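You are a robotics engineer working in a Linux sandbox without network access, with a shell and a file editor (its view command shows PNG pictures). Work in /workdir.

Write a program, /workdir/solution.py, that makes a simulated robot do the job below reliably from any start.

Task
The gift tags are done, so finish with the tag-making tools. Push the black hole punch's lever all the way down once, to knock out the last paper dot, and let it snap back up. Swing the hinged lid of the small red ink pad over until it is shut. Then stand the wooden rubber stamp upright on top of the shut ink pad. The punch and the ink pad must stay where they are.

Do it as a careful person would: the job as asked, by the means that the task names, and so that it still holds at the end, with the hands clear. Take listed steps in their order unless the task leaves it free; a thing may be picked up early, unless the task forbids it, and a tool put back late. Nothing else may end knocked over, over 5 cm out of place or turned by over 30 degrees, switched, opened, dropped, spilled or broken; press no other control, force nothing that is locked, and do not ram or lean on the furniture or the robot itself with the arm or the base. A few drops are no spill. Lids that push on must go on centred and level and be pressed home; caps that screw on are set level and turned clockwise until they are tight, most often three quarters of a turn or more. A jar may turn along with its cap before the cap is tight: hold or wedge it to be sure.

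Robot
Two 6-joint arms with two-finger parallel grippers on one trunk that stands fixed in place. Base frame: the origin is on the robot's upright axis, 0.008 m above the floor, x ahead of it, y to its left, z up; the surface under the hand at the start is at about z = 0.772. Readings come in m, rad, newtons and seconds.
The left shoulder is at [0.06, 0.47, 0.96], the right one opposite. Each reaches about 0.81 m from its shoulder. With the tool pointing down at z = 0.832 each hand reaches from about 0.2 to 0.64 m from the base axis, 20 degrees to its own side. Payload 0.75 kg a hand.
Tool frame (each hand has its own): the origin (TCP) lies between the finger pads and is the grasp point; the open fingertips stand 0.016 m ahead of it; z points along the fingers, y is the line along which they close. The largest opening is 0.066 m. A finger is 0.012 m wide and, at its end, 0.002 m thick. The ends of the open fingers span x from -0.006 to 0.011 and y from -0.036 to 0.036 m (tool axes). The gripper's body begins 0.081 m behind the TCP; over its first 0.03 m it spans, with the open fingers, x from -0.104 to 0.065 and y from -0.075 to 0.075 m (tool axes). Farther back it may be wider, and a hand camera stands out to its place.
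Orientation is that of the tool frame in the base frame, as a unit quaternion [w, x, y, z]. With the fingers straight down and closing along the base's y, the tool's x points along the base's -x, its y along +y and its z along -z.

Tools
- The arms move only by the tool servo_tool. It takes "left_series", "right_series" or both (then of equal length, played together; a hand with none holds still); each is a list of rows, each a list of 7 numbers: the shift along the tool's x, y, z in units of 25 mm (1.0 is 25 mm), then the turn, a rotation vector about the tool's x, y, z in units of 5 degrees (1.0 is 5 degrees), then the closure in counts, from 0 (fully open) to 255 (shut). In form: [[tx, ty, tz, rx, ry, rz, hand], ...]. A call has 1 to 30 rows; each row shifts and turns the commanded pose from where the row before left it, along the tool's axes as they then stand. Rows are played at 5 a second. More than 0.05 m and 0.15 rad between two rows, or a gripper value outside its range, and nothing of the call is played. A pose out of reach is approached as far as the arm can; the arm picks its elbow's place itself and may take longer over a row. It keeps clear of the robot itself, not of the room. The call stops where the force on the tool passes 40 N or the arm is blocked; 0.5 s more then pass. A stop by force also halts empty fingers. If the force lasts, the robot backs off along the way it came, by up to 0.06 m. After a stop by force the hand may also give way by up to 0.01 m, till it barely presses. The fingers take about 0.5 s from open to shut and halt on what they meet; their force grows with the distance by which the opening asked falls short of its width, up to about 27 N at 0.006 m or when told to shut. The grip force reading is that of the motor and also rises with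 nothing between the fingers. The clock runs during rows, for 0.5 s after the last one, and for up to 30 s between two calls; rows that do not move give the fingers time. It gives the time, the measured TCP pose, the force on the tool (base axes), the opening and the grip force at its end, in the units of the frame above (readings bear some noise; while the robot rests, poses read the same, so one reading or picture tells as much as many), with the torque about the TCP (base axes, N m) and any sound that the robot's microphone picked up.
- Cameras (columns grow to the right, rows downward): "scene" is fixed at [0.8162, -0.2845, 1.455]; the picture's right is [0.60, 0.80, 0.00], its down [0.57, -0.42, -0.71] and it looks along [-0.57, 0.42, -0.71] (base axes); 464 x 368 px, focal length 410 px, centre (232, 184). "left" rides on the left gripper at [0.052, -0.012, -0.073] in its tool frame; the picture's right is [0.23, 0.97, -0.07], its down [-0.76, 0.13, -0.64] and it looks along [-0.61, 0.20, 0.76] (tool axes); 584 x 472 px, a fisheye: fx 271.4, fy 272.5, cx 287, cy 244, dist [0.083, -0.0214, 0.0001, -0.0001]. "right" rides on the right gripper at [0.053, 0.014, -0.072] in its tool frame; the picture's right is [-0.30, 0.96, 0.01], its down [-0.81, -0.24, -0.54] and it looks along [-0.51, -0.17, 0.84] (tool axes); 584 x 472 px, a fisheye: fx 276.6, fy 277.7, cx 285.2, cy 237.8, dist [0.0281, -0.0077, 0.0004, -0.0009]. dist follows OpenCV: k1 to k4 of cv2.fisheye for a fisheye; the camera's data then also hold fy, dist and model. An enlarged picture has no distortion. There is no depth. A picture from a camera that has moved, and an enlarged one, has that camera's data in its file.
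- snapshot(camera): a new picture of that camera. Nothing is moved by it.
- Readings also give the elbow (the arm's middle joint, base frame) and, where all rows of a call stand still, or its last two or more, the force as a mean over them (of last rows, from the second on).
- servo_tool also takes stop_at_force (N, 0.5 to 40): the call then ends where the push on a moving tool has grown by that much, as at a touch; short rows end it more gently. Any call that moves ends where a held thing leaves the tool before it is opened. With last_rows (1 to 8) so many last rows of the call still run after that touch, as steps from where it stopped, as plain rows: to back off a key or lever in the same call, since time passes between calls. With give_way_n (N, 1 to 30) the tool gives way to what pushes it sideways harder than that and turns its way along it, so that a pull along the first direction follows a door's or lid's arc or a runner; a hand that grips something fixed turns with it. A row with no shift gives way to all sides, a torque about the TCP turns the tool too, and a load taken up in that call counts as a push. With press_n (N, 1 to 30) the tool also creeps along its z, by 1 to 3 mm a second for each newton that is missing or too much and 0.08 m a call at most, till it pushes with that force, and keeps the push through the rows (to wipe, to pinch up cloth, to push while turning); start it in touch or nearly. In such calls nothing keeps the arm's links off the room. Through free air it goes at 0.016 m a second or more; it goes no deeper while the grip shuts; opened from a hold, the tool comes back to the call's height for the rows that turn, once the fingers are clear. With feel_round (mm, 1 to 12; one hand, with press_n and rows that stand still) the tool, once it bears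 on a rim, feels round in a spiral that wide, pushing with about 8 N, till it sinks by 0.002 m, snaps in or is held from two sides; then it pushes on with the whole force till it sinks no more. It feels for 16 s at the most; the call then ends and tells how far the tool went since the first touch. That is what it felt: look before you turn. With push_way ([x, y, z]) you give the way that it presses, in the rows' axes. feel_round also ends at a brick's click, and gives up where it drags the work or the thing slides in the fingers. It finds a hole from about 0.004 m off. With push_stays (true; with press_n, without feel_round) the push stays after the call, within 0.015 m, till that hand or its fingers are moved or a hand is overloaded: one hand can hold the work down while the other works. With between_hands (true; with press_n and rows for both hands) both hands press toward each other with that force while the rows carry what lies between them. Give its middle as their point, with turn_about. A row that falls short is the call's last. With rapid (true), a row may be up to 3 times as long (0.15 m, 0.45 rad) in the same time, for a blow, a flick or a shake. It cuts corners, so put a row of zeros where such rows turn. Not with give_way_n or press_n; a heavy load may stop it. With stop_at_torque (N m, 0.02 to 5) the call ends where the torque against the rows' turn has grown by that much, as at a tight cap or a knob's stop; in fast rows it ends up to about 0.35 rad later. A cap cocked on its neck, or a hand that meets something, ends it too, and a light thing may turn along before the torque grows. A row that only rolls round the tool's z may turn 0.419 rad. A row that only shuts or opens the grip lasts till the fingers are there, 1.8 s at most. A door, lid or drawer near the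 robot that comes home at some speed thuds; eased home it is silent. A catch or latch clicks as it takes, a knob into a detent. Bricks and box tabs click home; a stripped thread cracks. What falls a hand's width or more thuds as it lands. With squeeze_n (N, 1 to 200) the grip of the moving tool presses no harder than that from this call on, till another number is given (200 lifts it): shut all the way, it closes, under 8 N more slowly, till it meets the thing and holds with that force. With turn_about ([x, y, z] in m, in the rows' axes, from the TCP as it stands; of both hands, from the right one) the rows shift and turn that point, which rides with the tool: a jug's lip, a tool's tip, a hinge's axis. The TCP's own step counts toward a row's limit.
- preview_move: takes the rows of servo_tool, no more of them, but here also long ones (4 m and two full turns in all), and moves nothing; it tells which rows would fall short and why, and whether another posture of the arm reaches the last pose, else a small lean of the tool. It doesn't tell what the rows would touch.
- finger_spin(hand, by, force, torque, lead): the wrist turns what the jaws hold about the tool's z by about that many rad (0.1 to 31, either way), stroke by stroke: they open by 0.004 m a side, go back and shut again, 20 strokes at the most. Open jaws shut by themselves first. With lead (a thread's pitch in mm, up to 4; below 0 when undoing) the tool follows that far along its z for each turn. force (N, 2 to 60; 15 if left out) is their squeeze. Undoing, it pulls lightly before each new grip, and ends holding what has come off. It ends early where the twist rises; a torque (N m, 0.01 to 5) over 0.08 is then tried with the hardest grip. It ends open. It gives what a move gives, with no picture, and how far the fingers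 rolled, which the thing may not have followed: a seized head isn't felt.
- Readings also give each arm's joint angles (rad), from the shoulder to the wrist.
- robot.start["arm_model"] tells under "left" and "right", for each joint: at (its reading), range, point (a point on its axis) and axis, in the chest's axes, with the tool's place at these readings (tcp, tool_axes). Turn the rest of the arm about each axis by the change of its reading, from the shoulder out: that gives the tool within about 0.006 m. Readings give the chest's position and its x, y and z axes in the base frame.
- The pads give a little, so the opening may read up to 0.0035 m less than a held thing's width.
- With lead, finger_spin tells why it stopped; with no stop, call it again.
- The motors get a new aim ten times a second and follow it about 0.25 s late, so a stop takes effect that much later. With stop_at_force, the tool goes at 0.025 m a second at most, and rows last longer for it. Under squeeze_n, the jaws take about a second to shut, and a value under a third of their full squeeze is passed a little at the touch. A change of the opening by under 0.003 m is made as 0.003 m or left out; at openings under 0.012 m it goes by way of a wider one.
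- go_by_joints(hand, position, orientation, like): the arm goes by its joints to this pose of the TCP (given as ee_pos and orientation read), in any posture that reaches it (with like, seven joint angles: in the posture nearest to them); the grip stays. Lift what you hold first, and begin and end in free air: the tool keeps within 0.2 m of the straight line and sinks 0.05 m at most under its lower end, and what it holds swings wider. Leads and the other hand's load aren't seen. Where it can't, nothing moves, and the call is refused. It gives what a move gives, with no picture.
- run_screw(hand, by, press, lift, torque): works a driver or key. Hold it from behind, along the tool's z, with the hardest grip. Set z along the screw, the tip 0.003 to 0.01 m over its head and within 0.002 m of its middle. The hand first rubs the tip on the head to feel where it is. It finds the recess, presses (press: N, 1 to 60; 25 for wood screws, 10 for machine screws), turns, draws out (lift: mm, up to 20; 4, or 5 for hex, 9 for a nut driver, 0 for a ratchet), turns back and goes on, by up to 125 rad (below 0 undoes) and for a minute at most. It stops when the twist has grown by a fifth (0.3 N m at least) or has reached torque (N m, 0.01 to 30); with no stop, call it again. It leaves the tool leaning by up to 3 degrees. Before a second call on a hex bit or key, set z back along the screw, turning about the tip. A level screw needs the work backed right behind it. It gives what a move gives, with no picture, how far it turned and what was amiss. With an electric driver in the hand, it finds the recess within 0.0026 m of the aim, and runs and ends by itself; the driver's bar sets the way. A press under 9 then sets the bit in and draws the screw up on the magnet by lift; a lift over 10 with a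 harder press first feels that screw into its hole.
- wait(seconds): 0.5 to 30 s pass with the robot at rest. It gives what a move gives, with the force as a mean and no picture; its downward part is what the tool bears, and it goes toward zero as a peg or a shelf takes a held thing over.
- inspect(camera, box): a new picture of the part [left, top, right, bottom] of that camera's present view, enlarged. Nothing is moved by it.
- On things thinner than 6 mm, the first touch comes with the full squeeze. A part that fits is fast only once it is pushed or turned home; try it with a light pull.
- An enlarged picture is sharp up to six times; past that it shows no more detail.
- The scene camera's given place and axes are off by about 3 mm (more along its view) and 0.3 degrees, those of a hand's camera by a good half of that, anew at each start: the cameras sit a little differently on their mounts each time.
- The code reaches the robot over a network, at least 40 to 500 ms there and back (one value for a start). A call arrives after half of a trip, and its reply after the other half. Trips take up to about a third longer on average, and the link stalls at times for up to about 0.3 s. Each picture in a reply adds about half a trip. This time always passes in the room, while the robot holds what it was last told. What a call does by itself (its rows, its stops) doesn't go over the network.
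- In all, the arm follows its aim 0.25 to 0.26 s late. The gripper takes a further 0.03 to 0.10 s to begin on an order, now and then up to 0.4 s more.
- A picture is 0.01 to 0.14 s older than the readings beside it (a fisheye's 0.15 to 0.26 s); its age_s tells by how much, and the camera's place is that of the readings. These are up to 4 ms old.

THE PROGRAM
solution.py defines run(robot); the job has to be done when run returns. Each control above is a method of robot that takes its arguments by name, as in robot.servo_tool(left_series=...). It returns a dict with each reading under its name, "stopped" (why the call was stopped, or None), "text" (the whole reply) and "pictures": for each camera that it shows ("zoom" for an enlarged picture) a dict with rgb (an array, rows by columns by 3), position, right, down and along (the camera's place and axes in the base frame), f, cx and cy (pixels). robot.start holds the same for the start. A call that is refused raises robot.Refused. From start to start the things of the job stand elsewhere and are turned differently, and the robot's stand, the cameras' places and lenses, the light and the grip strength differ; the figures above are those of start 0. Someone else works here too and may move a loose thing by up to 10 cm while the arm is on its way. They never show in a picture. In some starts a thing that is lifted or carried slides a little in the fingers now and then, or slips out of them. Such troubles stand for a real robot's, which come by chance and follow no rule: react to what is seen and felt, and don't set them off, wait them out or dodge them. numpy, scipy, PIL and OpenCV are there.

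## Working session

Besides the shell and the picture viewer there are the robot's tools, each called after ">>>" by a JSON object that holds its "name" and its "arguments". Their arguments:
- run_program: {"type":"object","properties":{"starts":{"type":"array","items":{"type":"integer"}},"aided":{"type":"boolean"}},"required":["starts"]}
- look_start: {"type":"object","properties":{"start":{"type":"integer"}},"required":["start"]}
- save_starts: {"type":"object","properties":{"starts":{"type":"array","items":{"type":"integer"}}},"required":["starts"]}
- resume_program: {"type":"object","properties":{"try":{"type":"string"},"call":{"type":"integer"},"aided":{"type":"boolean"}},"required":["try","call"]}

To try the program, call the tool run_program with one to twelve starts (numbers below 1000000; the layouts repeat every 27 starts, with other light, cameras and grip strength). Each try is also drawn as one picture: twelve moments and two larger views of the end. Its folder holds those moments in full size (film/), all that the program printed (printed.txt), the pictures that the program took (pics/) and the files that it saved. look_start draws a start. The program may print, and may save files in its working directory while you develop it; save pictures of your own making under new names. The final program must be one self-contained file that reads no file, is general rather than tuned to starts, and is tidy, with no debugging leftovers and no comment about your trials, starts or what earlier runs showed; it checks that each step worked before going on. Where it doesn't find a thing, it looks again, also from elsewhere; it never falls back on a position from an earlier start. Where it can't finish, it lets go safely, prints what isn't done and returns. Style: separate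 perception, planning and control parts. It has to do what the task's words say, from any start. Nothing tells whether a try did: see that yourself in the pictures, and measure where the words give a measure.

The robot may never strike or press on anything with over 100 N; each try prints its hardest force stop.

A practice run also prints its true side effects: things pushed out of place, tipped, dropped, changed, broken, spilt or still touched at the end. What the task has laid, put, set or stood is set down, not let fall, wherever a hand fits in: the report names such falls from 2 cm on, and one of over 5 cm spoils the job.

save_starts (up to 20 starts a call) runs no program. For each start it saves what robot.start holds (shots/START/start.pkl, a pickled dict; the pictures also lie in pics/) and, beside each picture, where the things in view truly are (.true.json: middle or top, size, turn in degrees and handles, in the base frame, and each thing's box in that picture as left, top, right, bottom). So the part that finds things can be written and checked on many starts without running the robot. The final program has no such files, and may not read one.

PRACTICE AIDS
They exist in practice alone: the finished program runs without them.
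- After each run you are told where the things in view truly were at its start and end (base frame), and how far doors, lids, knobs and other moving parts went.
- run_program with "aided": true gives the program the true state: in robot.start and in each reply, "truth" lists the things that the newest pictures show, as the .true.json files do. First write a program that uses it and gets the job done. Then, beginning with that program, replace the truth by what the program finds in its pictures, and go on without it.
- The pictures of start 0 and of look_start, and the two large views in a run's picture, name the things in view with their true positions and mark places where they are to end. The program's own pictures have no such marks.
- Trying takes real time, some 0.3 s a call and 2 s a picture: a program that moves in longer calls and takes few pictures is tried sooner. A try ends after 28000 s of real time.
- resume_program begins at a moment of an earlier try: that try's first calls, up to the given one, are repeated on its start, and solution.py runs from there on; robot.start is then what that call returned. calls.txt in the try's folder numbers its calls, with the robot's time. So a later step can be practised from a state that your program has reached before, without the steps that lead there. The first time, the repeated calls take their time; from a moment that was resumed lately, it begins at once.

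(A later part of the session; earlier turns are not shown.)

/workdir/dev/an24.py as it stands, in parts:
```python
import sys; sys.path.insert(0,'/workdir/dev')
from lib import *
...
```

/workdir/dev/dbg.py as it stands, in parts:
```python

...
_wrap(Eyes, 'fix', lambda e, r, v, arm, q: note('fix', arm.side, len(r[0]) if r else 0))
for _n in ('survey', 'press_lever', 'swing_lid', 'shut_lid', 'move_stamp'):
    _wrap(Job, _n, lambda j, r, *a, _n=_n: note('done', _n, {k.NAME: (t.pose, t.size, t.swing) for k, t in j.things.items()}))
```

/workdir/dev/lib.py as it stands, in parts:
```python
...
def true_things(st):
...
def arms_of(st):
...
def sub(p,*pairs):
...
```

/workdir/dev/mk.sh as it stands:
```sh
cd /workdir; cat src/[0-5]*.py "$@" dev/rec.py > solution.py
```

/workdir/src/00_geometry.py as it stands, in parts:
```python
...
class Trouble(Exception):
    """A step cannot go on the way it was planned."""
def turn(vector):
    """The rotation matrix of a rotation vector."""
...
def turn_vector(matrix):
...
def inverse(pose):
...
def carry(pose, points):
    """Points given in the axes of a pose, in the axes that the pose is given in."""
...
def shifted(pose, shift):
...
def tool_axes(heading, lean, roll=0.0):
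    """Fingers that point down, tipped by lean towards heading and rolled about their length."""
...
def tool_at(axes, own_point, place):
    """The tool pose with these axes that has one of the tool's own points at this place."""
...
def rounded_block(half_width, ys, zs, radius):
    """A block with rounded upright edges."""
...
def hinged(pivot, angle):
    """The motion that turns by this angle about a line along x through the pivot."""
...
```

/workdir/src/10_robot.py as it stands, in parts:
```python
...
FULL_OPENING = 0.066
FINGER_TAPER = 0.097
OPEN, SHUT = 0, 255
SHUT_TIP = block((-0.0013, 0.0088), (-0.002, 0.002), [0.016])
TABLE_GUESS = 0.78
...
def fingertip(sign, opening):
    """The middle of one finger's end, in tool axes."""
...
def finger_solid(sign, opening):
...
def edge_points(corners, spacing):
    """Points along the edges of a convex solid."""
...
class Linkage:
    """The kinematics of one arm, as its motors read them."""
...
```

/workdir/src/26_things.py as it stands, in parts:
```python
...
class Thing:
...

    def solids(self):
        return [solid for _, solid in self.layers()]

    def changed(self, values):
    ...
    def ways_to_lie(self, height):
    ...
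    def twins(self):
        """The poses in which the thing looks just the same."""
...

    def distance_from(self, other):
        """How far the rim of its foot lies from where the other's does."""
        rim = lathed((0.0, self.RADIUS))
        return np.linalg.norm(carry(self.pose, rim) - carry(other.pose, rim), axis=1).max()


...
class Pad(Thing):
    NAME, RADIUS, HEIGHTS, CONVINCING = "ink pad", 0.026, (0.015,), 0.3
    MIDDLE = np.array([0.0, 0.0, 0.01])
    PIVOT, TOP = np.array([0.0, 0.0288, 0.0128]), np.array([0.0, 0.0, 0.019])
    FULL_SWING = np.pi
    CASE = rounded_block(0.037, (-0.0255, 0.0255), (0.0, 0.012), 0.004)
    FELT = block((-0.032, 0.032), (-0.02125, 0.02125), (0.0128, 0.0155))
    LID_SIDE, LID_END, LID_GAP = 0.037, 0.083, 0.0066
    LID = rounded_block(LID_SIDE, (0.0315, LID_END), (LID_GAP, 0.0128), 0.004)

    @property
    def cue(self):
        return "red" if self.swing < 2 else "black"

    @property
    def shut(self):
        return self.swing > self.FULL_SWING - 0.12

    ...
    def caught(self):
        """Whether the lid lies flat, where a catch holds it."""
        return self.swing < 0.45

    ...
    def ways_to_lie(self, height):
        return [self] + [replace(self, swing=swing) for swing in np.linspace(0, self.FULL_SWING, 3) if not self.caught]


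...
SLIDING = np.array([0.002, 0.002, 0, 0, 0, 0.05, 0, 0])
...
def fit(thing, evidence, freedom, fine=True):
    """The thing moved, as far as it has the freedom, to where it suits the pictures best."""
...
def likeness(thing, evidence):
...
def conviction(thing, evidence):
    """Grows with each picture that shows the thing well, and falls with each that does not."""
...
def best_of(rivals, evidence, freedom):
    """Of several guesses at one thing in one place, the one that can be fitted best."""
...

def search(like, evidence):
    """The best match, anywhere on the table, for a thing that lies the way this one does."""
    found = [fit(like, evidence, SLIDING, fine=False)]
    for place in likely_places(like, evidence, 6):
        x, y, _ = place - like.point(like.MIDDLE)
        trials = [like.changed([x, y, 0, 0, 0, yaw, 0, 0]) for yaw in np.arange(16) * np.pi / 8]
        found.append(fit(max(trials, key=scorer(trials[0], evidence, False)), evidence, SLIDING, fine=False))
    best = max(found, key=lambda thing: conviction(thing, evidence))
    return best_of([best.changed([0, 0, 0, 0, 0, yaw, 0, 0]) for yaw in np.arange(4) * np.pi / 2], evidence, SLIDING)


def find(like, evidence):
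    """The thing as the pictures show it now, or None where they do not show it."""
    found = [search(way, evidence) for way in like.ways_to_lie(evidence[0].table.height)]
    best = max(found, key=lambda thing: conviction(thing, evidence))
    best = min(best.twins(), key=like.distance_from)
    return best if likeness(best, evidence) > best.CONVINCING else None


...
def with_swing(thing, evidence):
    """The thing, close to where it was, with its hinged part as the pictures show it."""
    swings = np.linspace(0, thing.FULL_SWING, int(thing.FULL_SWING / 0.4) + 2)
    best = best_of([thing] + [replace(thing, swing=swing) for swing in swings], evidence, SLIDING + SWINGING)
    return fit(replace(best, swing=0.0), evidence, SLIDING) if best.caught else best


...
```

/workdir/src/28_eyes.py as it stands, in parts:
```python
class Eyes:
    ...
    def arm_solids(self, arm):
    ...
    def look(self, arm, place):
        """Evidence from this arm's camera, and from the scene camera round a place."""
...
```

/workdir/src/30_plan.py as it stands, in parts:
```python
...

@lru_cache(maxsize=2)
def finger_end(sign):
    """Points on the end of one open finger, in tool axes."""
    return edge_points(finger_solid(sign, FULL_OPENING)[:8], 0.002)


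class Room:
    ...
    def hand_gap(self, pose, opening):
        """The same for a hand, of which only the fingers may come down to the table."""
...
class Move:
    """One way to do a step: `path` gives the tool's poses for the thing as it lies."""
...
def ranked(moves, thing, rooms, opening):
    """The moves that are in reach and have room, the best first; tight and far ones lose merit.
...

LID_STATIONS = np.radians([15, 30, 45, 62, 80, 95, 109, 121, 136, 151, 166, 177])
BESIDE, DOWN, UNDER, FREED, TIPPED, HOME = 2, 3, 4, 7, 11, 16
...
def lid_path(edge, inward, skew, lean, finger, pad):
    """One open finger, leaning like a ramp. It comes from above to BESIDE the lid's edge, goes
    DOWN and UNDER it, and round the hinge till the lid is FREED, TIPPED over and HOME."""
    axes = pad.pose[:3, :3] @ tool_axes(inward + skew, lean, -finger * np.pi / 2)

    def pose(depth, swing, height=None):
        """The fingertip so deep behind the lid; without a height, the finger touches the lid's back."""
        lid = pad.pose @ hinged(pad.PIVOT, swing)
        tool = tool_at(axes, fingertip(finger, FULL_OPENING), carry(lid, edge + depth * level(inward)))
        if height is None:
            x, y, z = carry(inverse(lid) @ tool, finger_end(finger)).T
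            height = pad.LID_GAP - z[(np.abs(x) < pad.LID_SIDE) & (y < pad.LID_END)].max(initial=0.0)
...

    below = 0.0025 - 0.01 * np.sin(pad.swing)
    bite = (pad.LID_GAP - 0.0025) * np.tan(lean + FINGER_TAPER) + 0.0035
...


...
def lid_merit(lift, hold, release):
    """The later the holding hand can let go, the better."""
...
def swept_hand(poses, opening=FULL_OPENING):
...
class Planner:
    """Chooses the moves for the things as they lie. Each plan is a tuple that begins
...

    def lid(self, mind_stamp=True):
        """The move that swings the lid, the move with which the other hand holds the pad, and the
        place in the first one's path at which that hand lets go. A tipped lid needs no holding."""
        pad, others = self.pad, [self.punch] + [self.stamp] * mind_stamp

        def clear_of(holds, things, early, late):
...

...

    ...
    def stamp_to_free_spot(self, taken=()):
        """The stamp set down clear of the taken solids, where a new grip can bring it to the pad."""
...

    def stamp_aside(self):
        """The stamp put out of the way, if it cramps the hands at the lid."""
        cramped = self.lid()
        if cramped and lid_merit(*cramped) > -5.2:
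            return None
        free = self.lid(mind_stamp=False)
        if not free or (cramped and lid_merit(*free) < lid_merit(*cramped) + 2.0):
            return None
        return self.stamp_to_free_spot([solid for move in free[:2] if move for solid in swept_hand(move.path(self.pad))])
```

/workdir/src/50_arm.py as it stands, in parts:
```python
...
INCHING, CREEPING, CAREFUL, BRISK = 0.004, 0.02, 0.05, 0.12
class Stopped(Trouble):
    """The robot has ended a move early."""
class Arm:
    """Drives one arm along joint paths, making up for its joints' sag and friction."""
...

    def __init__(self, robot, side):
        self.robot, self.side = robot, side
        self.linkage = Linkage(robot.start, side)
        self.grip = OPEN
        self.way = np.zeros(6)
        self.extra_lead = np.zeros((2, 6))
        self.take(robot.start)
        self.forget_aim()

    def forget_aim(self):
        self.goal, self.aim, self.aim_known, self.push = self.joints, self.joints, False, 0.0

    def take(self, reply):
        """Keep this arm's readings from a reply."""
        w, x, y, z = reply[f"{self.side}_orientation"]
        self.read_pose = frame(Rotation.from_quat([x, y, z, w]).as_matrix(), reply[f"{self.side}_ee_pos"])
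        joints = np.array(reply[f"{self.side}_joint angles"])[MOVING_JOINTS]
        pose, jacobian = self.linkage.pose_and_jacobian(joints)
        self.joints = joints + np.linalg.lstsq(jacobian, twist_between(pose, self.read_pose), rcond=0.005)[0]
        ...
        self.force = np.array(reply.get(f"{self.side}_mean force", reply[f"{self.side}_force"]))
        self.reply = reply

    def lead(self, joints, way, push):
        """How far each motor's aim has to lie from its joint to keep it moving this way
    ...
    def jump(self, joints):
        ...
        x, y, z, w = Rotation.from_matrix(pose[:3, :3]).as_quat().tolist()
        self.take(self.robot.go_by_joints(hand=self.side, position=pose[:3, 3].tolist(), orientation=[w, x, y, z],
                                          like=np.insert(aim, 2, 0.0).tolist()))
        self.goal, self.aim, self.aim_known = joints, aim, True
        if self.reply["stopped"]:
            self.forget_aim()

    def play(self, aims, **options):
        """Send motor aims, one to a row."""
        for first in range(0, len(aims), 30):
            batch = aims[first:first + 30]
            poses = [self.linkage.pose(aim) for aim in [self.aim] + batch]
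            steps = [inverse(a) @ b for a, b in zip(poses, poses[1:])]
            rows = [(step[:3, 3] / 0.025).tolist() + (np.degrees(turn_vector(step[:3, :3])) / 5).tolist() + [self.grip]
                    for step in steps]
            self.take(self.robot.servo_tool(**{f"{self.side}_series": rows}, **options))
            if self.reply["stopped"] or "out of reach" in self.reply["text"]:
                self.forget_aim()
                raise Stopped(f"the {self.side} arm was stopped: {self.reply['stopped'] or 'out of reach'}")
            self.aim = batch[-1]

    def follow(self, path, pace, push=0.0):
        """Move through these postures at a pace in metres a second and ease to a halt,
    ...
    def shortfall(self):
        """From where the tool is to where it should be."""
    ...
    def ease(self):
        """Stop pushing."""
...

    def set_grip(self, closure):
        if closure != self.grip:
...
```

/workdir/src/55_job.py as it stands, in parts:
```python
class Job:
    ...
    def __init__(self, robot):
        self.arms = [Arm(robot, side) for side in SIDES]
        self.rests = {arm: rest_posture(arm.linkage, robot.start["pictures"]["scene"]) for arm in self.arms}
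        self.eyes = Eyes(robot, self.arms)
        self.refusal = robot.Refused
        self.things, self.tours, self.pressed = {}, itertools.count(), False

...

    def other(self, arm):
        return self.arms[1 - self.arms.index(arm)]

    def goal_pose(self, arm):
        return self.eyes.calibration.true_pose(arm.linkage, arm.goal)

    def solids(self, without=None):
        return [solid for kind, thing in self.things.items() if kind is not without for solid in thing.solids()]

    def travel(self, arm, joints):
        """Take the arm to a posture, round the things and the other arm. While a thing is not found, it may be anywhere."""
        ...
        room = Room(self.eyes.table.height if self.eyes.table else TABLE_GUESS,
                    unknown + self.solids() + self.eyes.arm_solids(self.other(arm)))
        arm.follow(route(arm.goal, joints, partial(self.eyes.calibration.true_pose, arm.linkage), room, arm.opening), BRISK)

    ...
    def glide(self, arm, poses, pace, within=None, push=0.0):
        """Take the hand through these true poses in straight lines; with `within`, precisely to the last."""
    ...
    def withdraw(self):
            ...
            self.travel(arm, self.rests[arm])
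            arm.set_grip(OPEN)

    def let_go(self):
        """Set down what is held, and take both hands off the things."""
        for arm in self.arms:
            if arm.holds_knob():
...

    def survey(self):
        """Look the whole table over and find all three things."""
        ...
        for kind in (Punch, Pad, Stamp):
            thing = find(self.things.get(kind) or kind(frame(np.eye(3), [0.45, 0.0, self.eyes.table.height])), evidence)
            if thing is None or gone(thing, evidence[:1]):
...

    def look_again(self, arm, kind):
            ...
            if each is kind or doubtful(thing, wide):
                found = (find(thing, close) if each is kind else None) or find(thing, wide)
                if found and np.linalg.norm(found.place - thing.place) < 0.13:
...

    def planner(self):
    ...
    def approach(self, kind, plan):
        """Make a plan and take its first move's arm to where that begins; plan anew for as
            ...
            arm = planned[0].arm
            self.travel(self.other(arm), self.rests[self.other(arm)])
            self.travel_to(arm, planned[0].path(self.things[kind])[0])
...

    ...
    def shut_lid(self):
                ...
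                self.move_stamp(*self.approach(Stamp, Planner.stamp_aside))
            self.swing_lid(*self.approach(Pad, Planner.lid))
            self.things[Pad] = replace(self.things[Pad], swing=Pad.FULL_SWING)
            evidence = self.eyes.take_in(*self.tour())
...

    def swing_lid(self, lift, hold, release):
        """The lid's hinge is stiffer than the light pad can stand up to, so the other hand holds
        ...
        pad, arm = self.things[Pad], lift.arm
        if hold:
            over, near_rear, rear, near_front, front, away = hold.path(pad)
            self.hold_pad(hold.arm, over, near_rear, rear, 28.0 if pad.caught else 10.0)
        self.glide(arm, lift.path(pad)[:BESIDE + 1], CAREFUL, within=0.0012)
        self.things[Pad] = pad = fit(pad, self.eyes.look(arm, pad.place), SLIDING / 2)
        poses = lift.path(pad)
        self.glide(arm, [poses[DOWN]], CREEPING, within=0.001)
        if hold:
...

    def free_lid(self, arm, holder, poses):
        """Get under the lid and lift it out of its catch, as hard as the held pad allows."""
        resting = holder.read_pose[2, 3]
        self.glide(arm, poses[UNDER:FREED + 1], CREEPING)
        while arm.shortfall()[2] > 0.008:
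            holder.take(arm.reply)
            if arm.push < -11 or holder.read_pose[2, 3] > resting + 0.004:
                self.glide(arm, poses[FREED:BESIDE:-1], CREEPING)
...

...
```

```bash
cd /workdir && cp -r src /tmp/src_ctx4 && python3 - <<'E'
import sys; sys.path.insert(0,'/workdir/dev')
from lib import sub
sub('src/50_arm.py',
('''    def __init__(self, robot, side):
        self.robot, self.side = robot, side
        self.linkage = Linkage(robot.start, side)
        self.grip = OPEN
        self.way = np.zeros(6)
        self.extra_lead = np.zeros((2, 6))
        self.take(robot.start)
        self.forget_aim()

    def forget_aim(self):
        self.goal, self.aim, self.aim_known, self.push = self.joints, self.joints, False, 0.0
''','''    def __init__(self, robot, side):
        self.robot, self.side, self.partner = robot, side, self
        self.linkage = Linkage(robot.start, side)
        self.grip = OPEN
        self.take(robot.start)
        self.forget_aim()

    def forget_aim(self):
        self.goal, self.aim, self.aim_known, self.push = self.joints, self.joints, False, 0.0
        self.way, self.extra_lead = np.zeros(6), np.zeros((2, 6))

    def report(self, reply):
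        """Pass a reply to both arms. A stop makes the robot drop the aims of both."""
        for arm in (self, self.partner):
            arm.take(reply)
            if reply["stopped"]:
                arm.forget_aim()
'''),
('''        self.reply = reply

''','''
'''),
('''        self.take(self.robot.go_by_joints(hand=self.side, position=pose[:3, 3].tolist(), orientation=[w, x, y, z],
                                          like=np.insert(aim, 2, 0.0).tolist()))
        self.goal, self.aim, self.aim_known = joints, aim, True
        if self.reply["stopped"]:
            self.forget_aim()

    def play(self, aims, **options):
        """Send motor aims, one to a row."""
        for first in range(0, len(aims), 30):
            batch = aims[first:first + 30]
            poses = [self.linkage.pose(aim) for aim in [self.aim] + batch]
            steps = [inverse(a) @ b for a, b in zip(poses, poses[1:])]
            rows = [(step[:3, 3] / 0.025).tolist() + (np.degrees(turn_vector(step[:3, :3])) / 5).tolist() + [self.grip]
                    for step in steps]
            self.take(self.robot.servo_tool(**{f"{self.side}_series": rows}, **options))
            if self.reply["stopped"] or "out of reach" in self.reply["text"]:
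                self.forget_aim()
                raise Stopped(f"the {self.side} arm was stopped: {self.reply['stopped'] or 'out of reach'}")
            self.aim = batch[-1]
''','''        reply = self.robot.go_by_joints(hand=self.side, position=pose[:3, 3].tolist(), orientation=[w, x, y, z],
                                        like=np.insert(aim, 2, 0.0).tolist())
        self.goal, self.aim, self.aim_known = joints, aim, True
        self.report(reply)

    def rows_between(self, first, second):
        """The rows that take the commanded pose from one motor aim to another."""
        step = inverse(self.linkage.pose(first)) @ self.linkage.pose(second)
        shift, rotation = step[:3, 3], turn_vector(step[:3, :3])
        if np.linalg.norm(shift) > 0.045 or np.linalg.norm(rotation) > 0.135:
            middle = (first + second) / 2
            return self.rows_between(first, middle) + self.rows_between(middle, second)
        return [(shift / 0.025).tolist() + (np.degrees(rotation) / 5).tolist() + [self.grip]]

    def play(self, aims):
        """Send motor aims, five a second."""
        rows = [row for pair in zip([self.aim] + aims, aims) for row in self.rows_between(*pair)]
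        self.aim = aims[-1]
        for first in range(0, len(rows), 30):
            try:
                reply = self.robot.servo_tool(**{f"{self.side}_series": rows[first:first + 30]})
                self.report(reply)
                reason = reply["stopped"] or ("out of reach" if "out of reach" in reply["text"] else None)
            except self.robot.Refused as refusal:
                reason = refusal
            if reason:
                self.forget_aim()
                raise Stopped(f"the {self.side} arm was stopped: {reason}")
'''))
sub('src/10_robot.py',('OPEN, SHUT = 0, 255\n','OPEN, AJAR, SHUT = 0, 35, 255\nAJAR_OPENING = FULL_OPENING * (1 - AJAR / SHUT)\n'))
sub('src/26_things.py',
('''    LID_SIDE, LID_END, LID_GAP = 0.037, 0.083, 0.0066
    LID = rounded_block(LID_SIDE, (0.0315, LID_END), (LID_GAP, 0.0128), 0.004)
''','''    LID_SIDE, LID_START, LID_END, LID_GAP = 0.037, 0.0315, 0.083, 0.0066
    LID = rounded_block(LID_SIDE, (LID_START, LID_END), (LID_GAP, 0.0128), 0.004)
'''),
('return self.swing < 0.45','return self.swing < 0.15'),
('''        return [self] + [replace(self, swing=swing) for swing in np.linspace(0, self.FULL_SWING, 3) if not self.caught]
''','''        swings = [] if self.caught else np.linspace(0, self.FULL_SWING, 3)
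        return [self] + [replace(self, swing=swing) for swing in swings if abs(swing - self.swing) > 0.6]
'''),
('''def search(like, evidence):
    """The best match, anywhere on the table, for a thing that lies the way this one does."""''',
'''def search(like, evidence, taken):
    """The best match, anywhere but where the taken things are, for a thing that lies the way this one does."""'''),
('''    best = max(found, key=lambda thing: conviction(thing, evidence))
    return best_of(''','''    best = max(found, key=lambda thing: (thing.clear_of(taken), conviction(thing, evidence)))
    return best_of('''),
('''def find(like, evidence):''','''def find(like, evidence, taken):'''),
('''    found = [search(way, evidence) for way in like.ways_to_lie(evidence[0].table.height)]
    best = max(found, key=lambda thing: conviction(thing, evidence))
    best = min(best.twins(), key=like.distance_from)
    return best if likeness(best, evidence) > best.CONVINCING else None
''','''    found = [search(way, evidence, taken) for way in like.ways_to_lie(evidence[0].table.height)]
    best = max(found, key=lambda thing: (thing.clear_of(taken), conviction(thing, evidence)))
    best = min(best.twins(), key=like.distance_from)
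    return best if best.clear_of(taken) and likeness(best, evidence) > best.CONVINCING else None
'''),
('''    def distance_from(self, other):''','''    def clear_of(self, others):
        return all(np.linalg.norm((self.place - other.place)[:2]) > 0.85 * (self.RADIUS + other.RADIUS) for other in others)

    def distance_from(self, other):'''),
('''    return fit(replace(best, swing=0.0), evidence, SLIDING) if best.caught else best
''','''    if best.caught or (thing.caught and best.swing < 0.45):
        return fit(replace(best, swing=0.0), evidence, SLIDING)
    return best
'''))
sub('src/30_plan.py',
('''@lru_cache(maxsize=2)
def finger_end(sign):
    """Points on the end of one open finger, in tool axes."""
    return edge_points(finger_solid(sign, FULL_OPENING)[:8], 0.002)
''','''@lru_cache(maxsize=4)
def finger_end(sign, opening):
    """Points on the end of one finger, in tool axes."""
    return edge_points(finger_solid(sign, opening)[:8], 0.001)
'''),
('finger_end(finger)).T','finger_end(finger, FULL_OPENING)).T'),
('below = 0.0025 - 0.01 * np.sin(pad.swing)','below = 0.0025 - min(0.02 * np.sin(pad.swing), 0.009)'),
('''LID_STATIONS = np''','''def pinch_grip(along, axes):
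    """In the pad's axes: the tool across the flat lid, with one finger as deep in the gap at
    the hinge as its taper allows. Also how far the other finger reaches below the lid's rim."""
    grip = tool_at(axes, fingertip(1, 0.0), [along, (Pad.LID_START + Pad.LID_END) / 2, 0.0])
    own = np.vstack([finger_end(sign, Pad.LID_END - Pad.LID_START) for sign in (1, -1)])
    x, y, z = carry(grip, own).T
    beside, inner = np.abs(x) < Pad.LID_SIDE - 0.002, y < grip[1, 3]
    rise = (0.012 - z[beside & inner & (own[:, 2] < 0.01)]).max(initial=0.002 - z.min())
    return shifted(grip, rise * UP), Pad.PIVOT[2] - rise - z[beside & ~inner].min()


def pinch_path(grip, swing, pad):
    """Fingers ajar: high over the lid, just over it, at the gap, and down in it; then
    round the hinge with the lid between them, half way and the whole swing; and away."""
    height = Pad.PIVOT[2] - carry(grip, SHUT_TIP)[:, 2].min()
    poses = [shifted(grip, [0, y, z]) for y, z in ((0.001, 0.06), (0.001, height + 0.006), (0.001, height - 0.002), (0.002, 0.0))]
    poses += [hinged(pad.PIVOT, share * swing) @ grip for share in (0.5, 1.0)]
    poses += [shifted(poses[-1], lift * UP - back * poses[-1][:3, 2]) for lift, back in ((0.003, 0.015), (0.025, 0.03))]
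    return [pad.pose @ pose for pose in poses]


def pinch_moves(arms, swing):
    leans = np.radians(np.arange(-50, 51, 10))
    ways = itertools.product((0.0, 0.014, -0.014, 0.027, -0.027), (0.0, np.pi), leans, (0.0, -0.06, 0.06))
    for along, heading, lean, tilt in ways:
        grip, overlap = pinch_grip(along, turn([tilt, 0, 0]) @ tool_axes(heading, lean))
        merit = -1.5 * abs(lean) - 10 * abs(along) - 5 * abs(tilt) - 500 * max(0.0065 - overlap, 0.0)
        if overlap > 0.004:
            yield from (Move(arm, partial(pinch_path, grip, swing), merit) for arm in arms)


LID_STATIONS = np'''),
('''    def lid(self, mind_stamp=True):''','''    def pinch(self, mind_stamp=True):
        """The move with which one hand turns the flat lid out of its catch, and how far it swings the lid."""
        room = self.room([self.punch] + [self.stamp] * mind_stamp)
        plans = [(replace(move, merit=move.merit + merit), swing) for swing, merit in ((0.38, 0.0), (0.26, -1.0))
                 for move in itertools.islice(ranked(pinch_moves(self.arms, swing), self.pad, [room], AJAR_OPENING), 1)]
        return max(plans, key=lambda plan: plan[0].merit, default=None)

    def lid(self, mind_stamp=True):'''),
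('''    def stamp_aside(self):
        """The stamp put out of the way, if it cramps the hands at the lid."""
        cramped = self.lid()
        if cramped and lid_merit(*cramped) > -5.2:
            return None
        free = self.lid(mind_stamp=False)
        if not free or (cramped and lid_merit(*free) < lid_merit(*cramped) + 2.0):
            return None
        return self.stamp_to_free_spot([solid for move in free[:2] if move for solid in swept_hand(move.path(self.pad))])
''','''    def lid_work(self, mind_stamp):
        """All the moves that shut the lid, and their merit together."""
        pinch, swing = self.pinch(mind_stamp) if self.pad.caught else None, self.lid(mind_stamp)
        if not swing:
            return [], -np.inf
        moves = [move for move in swing[:2] + (pinch or ())[:1] if move]
        return moves, lid_merit(*swing) + (pinch[0].merit if pinch else -9.0 * self.pad.caught)

    def stamp_aside(self):
        """The stamp put out of the way, if it cramps the hands at the lid."""
        _, cramped = self.lid_work(mind_stamp=True)
        if cramped > -6.0:
            return None
        moves, free = self.lid_work(mind_stamp=False)
        if not free > cramped + 2.0:
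            return None
        return self.stamp_to_free_spot([solid for move in moves for solid in swept_hand(move.path(self.pad))])
'''))
sub('src/55_job.py',
('''        self.arms = [Arm(robot, side) for side in SIDES]
''','''        self.arms = left, right = [Arm(robot, side) for side in SIDES]
        left.partner, right.partner = right, left
'''),
('''self.things, self.tours, self.pressed = {}, itertools.count(), False''','''self.things, self.pressed = {}, False
        self.tours, self.pinches = itertools.count(), itertools.count()'''),
('''    def other(self, arm):
        return self.arms[1 - self.arms.index(arm)]

''',''),
('''    def solids(self, without=None):
        return [solid for kind, thing in self.things.items() if kind is not without for solid in thing.solids()]
''','''    def solids(self):
        return [solid for thing in self.things.values() for solid in thing.solids()]
'''),
('self.eyes.arm_solids(self.other(arm))','self.eyes.arm_solids(arm.partner)'),
('self.travel(self.other(arm), self.rests[self.other(arm)])','self.travel(arm.partner, self.rests[arm.partner])'),
('''    def survey(self):''','''    def find(self, like, evidence):
        return find(like, evidence, [] if isinstance(like, Punch) else [self.things[Punch]])

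    def survey(self):'''),
('thing = find(self.things.get','thing = self.find(self.things.get'),
('found = (find(thing, close) if each is kind else None) or find(thing, wide)','found = (self.find(thing, close) if each is kind else None) or self.find(thing, wide)'),
('''            self.swing_lid(*self.approach(Pad, Planner.lid))
''','''            if self.things[Pad].caught and next(self.pinches) % 3 < 2 and self.planner().pinch():
                self.pinch_lid(*self.approach(Pad, Planner.pinch))
            self.swing_lid(*self.approach(Pad, Planner.lid))
'''),
('''    def swing_lid(self, lift, hold, release):''','''    def pinch_lid(self, move, swing):
        """Take the flat lid by its long edges and turn it out of its catch, while the table holds the case."""
        arm = move.arm
        arm.set_grip(AJAR)
        self.glide(arm, move.path(self.things[Pad])[:2], CAREFUL, within=0.0012)
        pad = fit(self.things[Pad], self.eyes.look(arm, self.things[Pad].place), SLIDING / 2)
        _, near, at_gap, down, half_way, turned, out, away = move.path(pad)
        self.glide(arm, [near], CREEPING, within=0.0007)
        self.glide(arm, [at_gap, down], CREEPING)
        arm.set_grip(SHUT)
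        if not arm.holds_lid():
            arm.set_grip(AJAR)
            raise Trouble("the fingers have missed the lid")
        self.glide(arm, [half_way], CREEPING, push=10.0)
        self.glide(arm, [turned], CREEPING, push=5.0)
        while arm.shortfall()[2] < -0.005 and arm.push < 20 and np.linalg.norm(arm.force) < 30:
            arm.follow([arm.goal], CREEPING, push=arm.push + 3.0)
        arm.ease()
        arm.set_grip(AJAR)
        self.glide(arm, [out], CREEPING)
        self.glide(arm, [away], CAREFUL)
        arm.set_grip(OPEN)
        self.things[Pad] = with_swing(replace(pad, swing=swing), self.eyes.look(arm, pad.place))
        if self.things[Pad].caught:
            raise Trouble("the lid is still in its catch")

    def swing_lid(self, lift, hold, release):'''),
('''        if hold:
            self.free_lid(arm, hold.arm, poses)
            hold.arm.ease()
            self.glide(hold.arm, [near_rear, near_front, front], CREEPING)
            hold.arm.follow([hold.arm.goal], CREEPING, push=10.0)
''','''        if hold:
            self.raise_lid(arm, poses)
            if pad.caught:
                hold.arm.ease()
                self.glide(hold.arm, [near_rear, near_front, front], CREEPING)
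                hold.arm.follow([hold.arm.goal], CREEPING, push=10.0)
'''),
('''    def free_lid(self, arm, holder, poses):
        """Get under the lid and lift it out of its catch, as hard as the held pad allows."""
        resting = holder.read_pose[2, 3]
''','''    def raise_lid(self, arm, poses):
        """Get under the lid and lift it well clear of its catch, as hard as the held pad allows."""
        resting = arm.partner.read_pose[2, 3]
'''),
('''            holder.take(arm.reply)
            if arm.push < -11 or holder.read_pose''','''            if arm.push < -11 or arm.partner.read_pose'''),
('''                arm.set_grip(OPEN)
        for arm in sorted(self.arms, key=lambda arm: arm.push):''','''                arm.set_grip(OPEN)
            elif arm.holds_lid():
                arm.ease()
                arm.set_grip(AJAR)
        for arm in sorted(self.arms, key=lambda arm: arm.push):'''),
)
sub('src/50_arm.py',('''    def set_grip(self''','''    def holds_lid(self):
        return self.grip == SHUT and abs(self.opening - (Pad.LID_END - Pad.LID_START)) < 0.004

    def set_grip(self'''))
sub('dev/dbg.py',("'press_lever', ","'press_lever', 'pinch_lid', "))
E
cat > dev/an25.py <<'E'
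import sys; sys.path.insert(0,'/workdir/dev')
from lib import *
from multiprocessing import Pool
class Tb: 
    def __init__(s,z): s.height=z
def one(st):
    z,T=true_things(st); arms=arms_of(st); P=Planner(arms,T,Tb(z)); o=f'{st:2d}'
    for ms in (True,False):
        t=time.time(); p=P.pinch(ms)
        if p:
            m=p[0]; g=m.path.args[0]; poses=m.path(T[Pad]); tip=carry(g,fingertip(1,0))*1000
            o+=' | %s m%5.1f sw%.2f x%3.0f z%4.1f lean%3.0f tilt%2.0f str%3.0f gap%2.0f'%(m.arm.side[0],m.merit,p[1],tip[0],tip[2],np.degrees(np.arcsin(g[0,2])),np.degrees(g[2,1]*np.sign(g[1,1])),max(map(m.arm.linkage.stretch,poses))*1000,1000*min(P.room([P.punch]+[P.stamp]*ms).hand_gap(q,AJAR_OPENING) for q in poses))
            if m.merit>-2: break
        else: o+=' | none'
    return o+' %.1fs'%(time.time()-t)
if __name__=='__main__':
    for o in Pool(2).map(one,range(27)): print(o)
E
export OMP_NUM_THREADS=1 OPENBLAS_NUM_THREADS=1; python3 dev/an25.py
```

```text
 0 | r m -0.5 sw0.38 x  0 z 8.1 lean 20 tilt 0 str534 gap40 0.1s
 1 | r m -0.6 sw0.38 x 27 z 6.6 lean 10 tilt 0 str543 gap20 0.2s
 2 | r m -0.3 sw0.38 x  0 z 6.6 lean 10 tilt 0 str529 gap33 0.1s
 3 | l m -2.6 sw0.38 x-27 z 6.1 lean 30 tilt-0 str442 gap 5 | l m -2.6 sw0.38 x-27 z 6.1 lean 30 tilt-0 str442 gap 5 0.2s
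 4 | l m -2.3 sw0.38 x  0 z 6.6 lean 10 tilt 0 str553 gap 4 | l m -2.3 sw0.38 x  0 z 6.6 lean 10 tilt 0 str553 gap 4 0.2s
 5 | l m -0.1 sw0.38 x  0 z 5.9 lean  0 tilt 0 str515 gap17 0.1s
 6 | r m  0.0 sw0.38 x  0 z 5.9 lean  0 tilt 0 str505 gap40 0.1s
 7 | r m -0.1 sw0.38 x  0 z 5.9 lean  0 tilt 0 str547 gap40 0.1s
 8 | l m -0.7 sw0.38 x  0 z 8.1 lean-20 tilt-0 str552 gap18 0.1s
 9 | r m -1.1 sw0.38 x-27 z 6.1 lean 30 tilt-0 str543 gap20 0.1s
10 | l m -0.2 sw0.38 x-14 z 5.9 lean  0 tilt 0 str518 gap16 0.1s
11 | r m -0.5 sw0.38 x-14 z 6.9 lean 10 tilt-0 str549 gap39 0.1s
12 | r m -1.1 sw0.38 x 14 z 8.1 lean-20 tilt-0 str562 gap21 0.2s
13 | none | none 0.1s
14 | none | r m -1.1 sw0.38 x 27 z 7.3 lean-30 tilt-0 str542 gap40 0.1s
15 | l m -2.0 sw0.38 x  0 z 6.6 lean 10 tilt 0 str565 gap 7 | l m -2.0 sw0.38 x  0 z 6.6 lean 10 tilt 0 str565 gap 7 0.2s
16 | l m -0.6 sw0.38 x  0 z 5.3 lean-10 tilt-3 str535 gap17 0.1s
17 | r m -4.6 sw0.26 x 14 z10.0 lean 30 tilt-0 str587 gap14 | r m -1.5 sw0.38 x-27 z 6.5 lean 40 tilt-0 str551 gap20 0.1s
18 | r m -1.1 sw0.38 x 27 z 6.1 lean-30 tilt 0 str531 gap35 0.2s
19 | l m -0.4 sw0.38 x  0 z 6.9 lean 10 tilt-0 str548 gap23 0.1s
20 | l m -0.5 sw0.38 x  0 z 8.1 lean-20 tilt-0 str534 gap35 0.1s
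21 | r m  0.0 sw0.38 x  0 z 5.9 lean  0 tilt-0 str525 gap36 0.1s
22 | r m -0.9 sw0.38 x  0 z 6.8 lean-20 tilt-3 str546 gap29 0.2s
23 | l m -0.4 sw0.38 x 14 z 6.6 lean-10 tilt-0 str541 gap19 0.1s
24 | l m -0.9 sw0.38 x  0 z 6.9 lean 10 tilt-0 str567 gap22 0.2s
25 | r m -0.4 sw0.38 x 14 z 6.9 lean-10 tilt 0 str539 gap25 0.1s
26 | none | none 0.1s
```

```bash
cd /workdir && python3 - <<'E'
import sys; sys.path.insert(0,'/workdir/dev')
from lib import sub
sub('src/30_plan.py',
('def lid(self, mind_stamp=True):','def lid(self, mind_stamp=True, swing=None):'),
('pad, others = self.pad, [self.punch] + [self.stamp] * mind_stamp','pad, others = replace(self.pad, swing=swing or self.pad.swing), [self.punch] + [self.stamp] * mind_stamp'),
('''        pinch, swing = self.pinch(mind_stamp) if self.pad.caught else None, self.lid(mind_stamp)
        if not swing:
            return [], -np.inf
        moves = [move for move in swing[:2] + (pinch or ())[:1] if move]
        return moves, lid_merit(*swing) + (pinch[0].merit if pinch else -9.0 * self.pad.caught)
''','''        pinch, swing = (self.pad.caught and self.pinch(mind_stamp)) or (None, None)
        plan = self.lid(mind_stamp, swing)
        if not plan:
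            return [], -np.inf
        merit = lid_merit(*plan) + (pinch.merit if pinch else -9.0 * self.pad.caught)
        return [move for move in (pinch, *plan[:2]) if move], merit
'''))
E
cat > dev/an26.py <<'E'
import sys; sys.path.insert(0,'/workdir/dev')
from lib import *
from multiprocessing import Pool
class Tb: 
    def __init__(s,z): s.height=z
def one(st):
    z,T=true_things(st); arms=arms_of(st); P=Planner(arms,T,Tb(z)); t=time.time()
    return f'{st}: %.1f %.1f (%.0fs)'%(P.lid_work(True)[1],P.lid_work(False)[1],time.time()-t)
if __name__=='__main__': print(*Pool(2).map(one,range(27)),sep=' | ')
E
export OMP_NUM_THREADS=1 OPENBLAS_NUM_THREADS=1; python3 dev/an26.py; bash dev/mk.sh dev/dbg.py
```

```text
0: -2.4 -2.2 (7s) | 1: -3.3 -2.0 (6s) | 2: -2.3 -2.3 (8s) | 3: -5.3 -5.3 (6s) | 4: -5.2 -5.2 (9s) | 5: -2.4 -2.4 (9s) | 6: -1.8 -1.5 (7s) | 7: -1.7 -1.7 (7s) | 8: -5.0 -5.0 (7s) | 9: -3.5 -3.5 (8s) | 10: -3.7 -3.7 (7s) | 11: -1.7 -1.7 (9s) | 12: -2.9 -2.3 (10s) | 13: -13.9 -13.9 (7s) | 14: -13.6 -3.3 (5s) | 15: -5.4 -5.4 (5s) | 16: -6.2 -6.2 (7s) | 17: -6.7 -3.3 (6s) | 18: -4.6 -3.1 (9s) | 19: -6.9 -2.1 (5s) | 20: -3.9 -3.9 (8s) | 21: -2.9 -2.7 (7s) | 22: -4.5 -3.3 (8s) | 23: -4.3 -4.3 (7s) | 24: -2.4 -2.4 (6s) | 25: -2.3 -2.4 (4s) | 26: -15.5 -15.4 (4s)
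```

>>> {"name": "run_program", "arguments": {"starts": [24,15,41,3,17]}}

```text
start 24: the program ran to its end; ended at 320 s after 151 calls; force stops 0; side effects: none; picture: runs/027_start24/film.png
truly, at the start (base frame, m): hole punch lever middle [0.458, 0.152, 0.831], turned to -0.0 degrees (shut 0.0, open 16.0); ink pad lid middle [0.452, 0.039, 0.787], turned to -0.0 degrees (shut 0.0, open 180.0); rubber stamp middle [0.406, -0.189, 0.816], turned 105.0 degrees; red ink pad middle [0.396, 0.045, 0.785], turned -97.0 degrees; hole punch middle [0.465, 0.145, 0.794], turned -133.0 degrees; fox card middle [0.571, -0.138, 0.777], turned -68.0 degrees; paper hat cutout middle [0.591, -0.102, 0.778], turned 127.0 degrees; frosted paper sprig middle [0.616, -0.168, 0.777], turned 41.0 degrees; plywood sledge shape middle [0.631, -0.077, 0.779], turned 65.0 degrees; paper poinsettia middle [0.634, -0.074, 0.777], turned 58.0 degrees; foam tape roll middle [0.624, -0.009, 0.781], turned -95.0 degrees; paper baubles cutout middle [0.643, -0.113, 0.778], turned -135.0 degrees; paper deer cutout middle [0.638, -0.188, 0.778], turned 19.0 degrees; paper poinsettia middle [0.652, -0.06, 0.777], turned -19.0 degrees; paper poinsettia middle [0.665, -0.083, 0.777], turned -6.0 degrees; small paper poinsettia middle [0.673, -0.103, 0.778], turned 83.0 degrees
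truly, at the end (base frame, m): hole punch lever middle [0.458, 0.152, 0.831], turned to -0.0 degrees (shut 0.0, open 16.0); ink pad lid middle [0.395, 0.044, 0.792], turned to 180.0 degrees (shut 0.0, open 180.0); rubber stamp middle [0.397, 0.044, 0.833], turned 85.0 degrees; red ink pad middle [0.394, 0.044, 0.785], turned -95.0 degrees; hole punch middle [0.465, 0.145, 0.794], turned -133.0 degrees; fox card middle [0.571, -0.138, 0.777], turned -68.0 degrees
truly, parts that move: hole punch lever turns from 0 (shut) to 16 (open) degrees: -0 at the start, -0 to 16 on the way, -0 at the end; ink pad lid turns from 0 (shut) to 180 (open) degrees: -0 at the start, -0 to 180 on the way, 180 at the end
Done: the punch was pressed once, and the stamp stands on the shut ink pad.

start 15: the program ran to its end; ended at 321 s after 156 calls; force stops 0; side effects: none; picture: runs/027_start15/film.png
truly, at the start (base frame, m): hole punch lever middle [0.449, 0.196, 0.842], turned to -0.0 degrees (shut 0.0, open 16.0); ink pad lid middle [0.505, 0.099, 0.798], turned to -0.0 degrees (shut 0.0, open 180.0); rubber stamp middle [0.574, -0.225, 0.827], turned -103.0 degrees; red ink pad middle [0.473, 0.052, 0.796], turned -35.0 degrees; hole punch middle [0.459, 0.197, 0.805], turned -84.0 degrees; greeting card middle [0.617, 0.244, 0.788], turned -29.0 degrees; fox card middle [0.585, -0.081, 0.788], turned -13.0 degrees; patterned paper sheet middle [0.608, 0.421, 0.788], its own corners [[0.54, 0.483, 0.788], [0.545, 0.353, 0.788], [0.675, 0.358, 0.788], [0.67, 0.488, 0.788]], 100% lying open; paper hat cutout middle [0.637, -0.017, 0.788], turned 121.0 degrees; foam tape roll middle [0.645, 0.077, 0.792], turned -84.0 degrees; frosted paper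 sprig middle [0.667, -0.08, 0.788], turned 52.0 degrees; plywood sledge shape middle [0.664, 0.012, 0.79], turned 76.0 degrees; paper poinsettia middle [0.667, 0.015, 0.788], turned 69.0 degrees; paper baubles cutout middle [0.683, -0.021, 0.789], turned -124.0 degrees; paper deer cutout middle [0.692, -0.096, 0.789], turned 30.0 degrees; paper poinsettia middle [0.682, 0.032, 0.788], turned -8.0 degrees
truly, at the end (base frame, m): hole punch lever middle [0.449, 0.196, 0.842], turned to -0.0 degrees (shut 0.0, open 16.0); ink pad lid middle [0.476, 0.051, 0.803], turned to 180.0 degrees (shut 0.0, open 180.0); rubber stamp middle [0.475, 0.049, 0.844], turned -38.0 degrees; red ink pad middle [0.475, 0.05, 0.796], turned -38.0 degrees; hole punch middle [0.459, 0.197, 0.805], turned -84.0 degrees; patterned paper sheet middle [0.608, 0.421, 0.788], its own corners [[0.54, 0.483, 0.788], [0.545, 0.353, 0.788], [0.675, 0.358, 0.788], [0.67, 0.488, 0.788]], 100% lying open
truly, parts that move: hole punch lever turns from 0 (shut) to 16 (open) degrees: -0 at the start, -0 to 16 on the way, -0 at the end; ink pad lid turns from 0 (shut) to 180 (open) degrees: -0 at the start, -0 to 180 on the way, 180 at the end
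Done: the punch was pressed once, and the stamp stands on the shut ink pad.

start 41: the program ran to its end; ended at 360 s after 180 calls; force stops 0; side effects: none; picture: runs/027_start41/film.png
truly, at the start (base frame, m): hole punch lever middle [0.437, 0.191, 0.839], turned to -0.0 degrees (shut 0.0, open 16.0); ink pad lid middle [0.555, -0.026, 0.795], turned to -0.0 degrees (shut 0.0, open 180.0); rubber stamp middle [0.466, -0.1, 0.823], turned 38.0 degrees; red ink pad middle [0.519, 0.018, 0.792], turned -141.0 degrees; hole punch middle [0.447, 0.19, 0.802], turned -97.0 degrees; greeting card middle [0.593, 0.235, 0.785], turned -77.0 degrees; foam tape roll middle [0.616, 0.064, 0.789], turned -88.0 degrees; paper hat cutout middle [0.596, -0.019, 0.785], turned 103.0 degrees; fox card middle [0.608, -0.074, 0.785], turned -52.0 degrees; frosted paper sprig middle [0.627, -0.094, 0.784], turned 47.0 degrees; patterned paper sheet middle [0.604, 0.409, 0.785], its own corners [[0.542, 0.476, 0.785], [0.537, 0.346, 0.784], [0.667, 0.342, 0.785], [0.672, 0.472, 0.784]], 100% lying open; paper poinsettia middle [0.633, 0.0, 0.784], turned 65.0 degrees; plywood sledge shape middle [0.63, -0.003, 0.787], turned 72.0 degrees; paper poinsettia middle [0.65, 0.016, 0.785], turned -13.0 degrees; paper deer cutout middle [0.65, -0.112, 0.785], turned 25.0 degrees; paper baubles cutout middle [0.647, -0.037, 0.786], turned -129.0 degrees
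truly, at the end (base frame, m): hole punch lever middle [0.437, 0.191, 0.839], turned to -0.0 degrees (shut 0.0, open 16.0); ink pad lid middle [0.509, -0.007, 0.799], turned to 180.0 degrees (shut 0.0, open 180.0); rubber stamp middle [0.51, -0.006, 0.841], turned 47.0 degrees; red ink pad middle [0.508, -0.006, 0.792], turned -134.0 degrees; hole punch middle [0.447, 0.19, 0.802], turned -97.0 degrees; greeting card middle [0.593, 0.235, 0.785], turned -77.0 degrees
truly, parts that move: hole punch lever turns from 0 (shut) to 16 (open) degrees: -0 at the start, -0 to 16 on the way, -0 at the end; ink pad lid turns from 0 (shut) to 180 (open) degrees: -0 at the start, -0 to 180 on the way, 180 at the end
Done: the punch was pressed once, and the stamp stands on the shut ink pad.

start 3: the program ran to its end; ended at 341 s after 149 calls; force stops 0; side effects: none; picture: runs/027_start3/film.png
truly, at the start (base frame, m): hole punch lever middle [0.507, 0.183, 0.846], turned to -0.0 degrees (shut 0.0, open 16.0); ink pad lid middle [0.458, 0.105, 0.799], turned to -0.0 degrees (shut 0.0, open 180.0); rubber stamp middle [0.458, -0.244, 0.827], turned -143.0 degrees; red ink pad middle [0.434, 0.054, 0.796], turned -25.0 degrees; fox card middle [0.559, -0.132, 0.789], turned -179.0 degrees; hole punch middle [0.517, 0.18, 0.807], turned -105.0 degrees; paper hat cutout middle [0.621, -0.055, 0.789], turned 144.0 degrees; frosted paper sprig middle [0.649, -0.128, 0.788], turned 40.0 degrees; plywood sledge shape middle [0.665, -0.038, 0.791], turned 64.0 degrees; paper deer cutout middle [0.67, -0.149, 0.789], turned 17.0 degrees; paper poinsettia middle [0.668, -0.035, 0.788], turned 57.0 degrees; paper baubles cutout middle [0.677,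 -0.074, 0.79], turned -137.0 degrees; foam tape roll middle [0.66, 0.03, 0.793], turned -96.0 degrees; paper poinsettia middle [0.687, -0.021, 0.789], turned -20.0 degrees; paper poinsettia middle [0.699, -0.044, 0.789], turned -7.0 degrees; small paper poinsettia middle [0.707, -0.065, 0.789], turned 82.0 degrees
truly, at the end (base frame, m): hole punch lever middle [0.507, 0.183, 0.846], turned to -0.0 degrees (shut 0.0, open 16.0); ink pad lid middle [0.429, 0.056, 0.803], turned to 180.0 degrees (shut 0.0, open 180.0); rubber stamp middle [0.427, 0.056, 0.845], turned 156.0 degrees; red ink pad middle [0.429, 0.055, 0.796], turned -20.0 degrees; hole punch middle [0.517, 0.18, 0.807], turned -105.0 degrees; fox card middle [0.559, -0.132, 0.789], turned -179.0 degrees; clear wrapper middle [0.598, -0.454, 0.794], its own corners [[0.564, -0.446, 0.788], [0.569, -0.471, 0.788], [0.63, -0.454, 0.788], [0.628, -0.439, 0.789]], 72% lying open
truly, parts that move: hole punch lever turns from 0 (shut) to 16 (open) degrees: -0 at the start, -0 to 16 on the way, -0 at the end; ink pad lid turns from 0 (shut) to 180 (open) degrees: -0 at the start, -0 to 180 on the way, 180 at the end
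Done: the punch was pressed once, and the stamp stands on the shut ink pad.

start 17: the program ran to its end; ended at 369 s after 172 calls; force stops 0; side effects: none; picture: runs/027_start17/film.png
truly, at the start (base frame, m): hole punch lever middle [0.453, 0.209, 0.842], turned to -0.0 degrees (shut 0.0, open 16.0); ink pad lid middle [0.507, -0.018, 0.795], turned to -0.0 degrees (shut 0.0, open 180.0); rubber stamp middle [0.414, -0.074, 0.823], turned 177.0 degrees; red ink pad middle [0.502, -0.074, 0.792], turned -6.0 degrees; fox card middle [0.557, -0.154, 0.785], turned -60.0 degrees; hole punch middle [0.464, 0.21, 0.803], turned -82.0 degrees; frosted paper sprig middle [0.611, -0.1, 0.784], turned 44.0 degrees; paper deer cutout middle [0.634, -0.119, 0.785], turned 22.0 degrees; paper hat cutout middle [0.576, -0.014, 0.785], turned 127.0 degrees; clear wrapper middle [0.584, -0.428, 0.789], its own corners [[0.55, -0.423, 0.784], [0.557, -0.448, 0.784], [0.617, -0.426, 0.784], [0.613, -0.412, 0.785]], 72% lying open; paper baubles cutout middle [0.636, -0.044, 0.785], turned -132.0 degrees; plywood sledge shape middle [0.621, -0.009, 0.786], turned 68.0 degrees; paper leaf middle [0.661, -0.075, 0.785], turned -37.0 degrees; paper poinsettia middle [0.624, -0.006, 0.784], turned 61.0 degrees; paper leaf sprig middle [0.695, -0.111, 0.785], turned -70.0 degrees; Christmas frame middle [0.709, -0.282, 0.798], turned -88.0 degrees
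truly, at the end (base frame, m): hole punch lever middle [0.454, 0.209, 0.842], turned to -0.0 degrees (shut 0.0, open 16.0); ink pad lid middle [0.489, -0.076, 0.799], turned to 180.0 degrees (shut 0.0, open 180.0); rubber stamp middle [0.49, -0.078, 0.84], turned 177.0 degrees; red ink pad middle [0.489, -0.078, 0.792], turned -3.0 degrees; hole punch middle [0.464, 0.21, 0.803], turned -82.0 degrees; fox card middle [0.557, -0.154, 0.785], turned -60.0 degrees; clear wrapper middle [0.584, -0.428, 0.789], its own corners [[0.55, -0.423, 0.784], [0.557, -0.448, 0.784], [0.617, -0.426, 0.784], [0.613, -0.412, 0.785]], 72% lying open; greeting card middle [0.603, 0.239, 0.784], turned -77.0 degrees
truly, parts that move: hole punch lever turns from 0 (shut) to 16 (open) degrees: -0 at the start, -0 to 16 on the way, -0 at the end; ink pad lid turns from 0 (shut) to 180 (open) degrees: -0 at the start, -0 to 180 on the way, 180 at the end
Done: the punch was pressed once, and the stamp stands on the shut ink pad.
```

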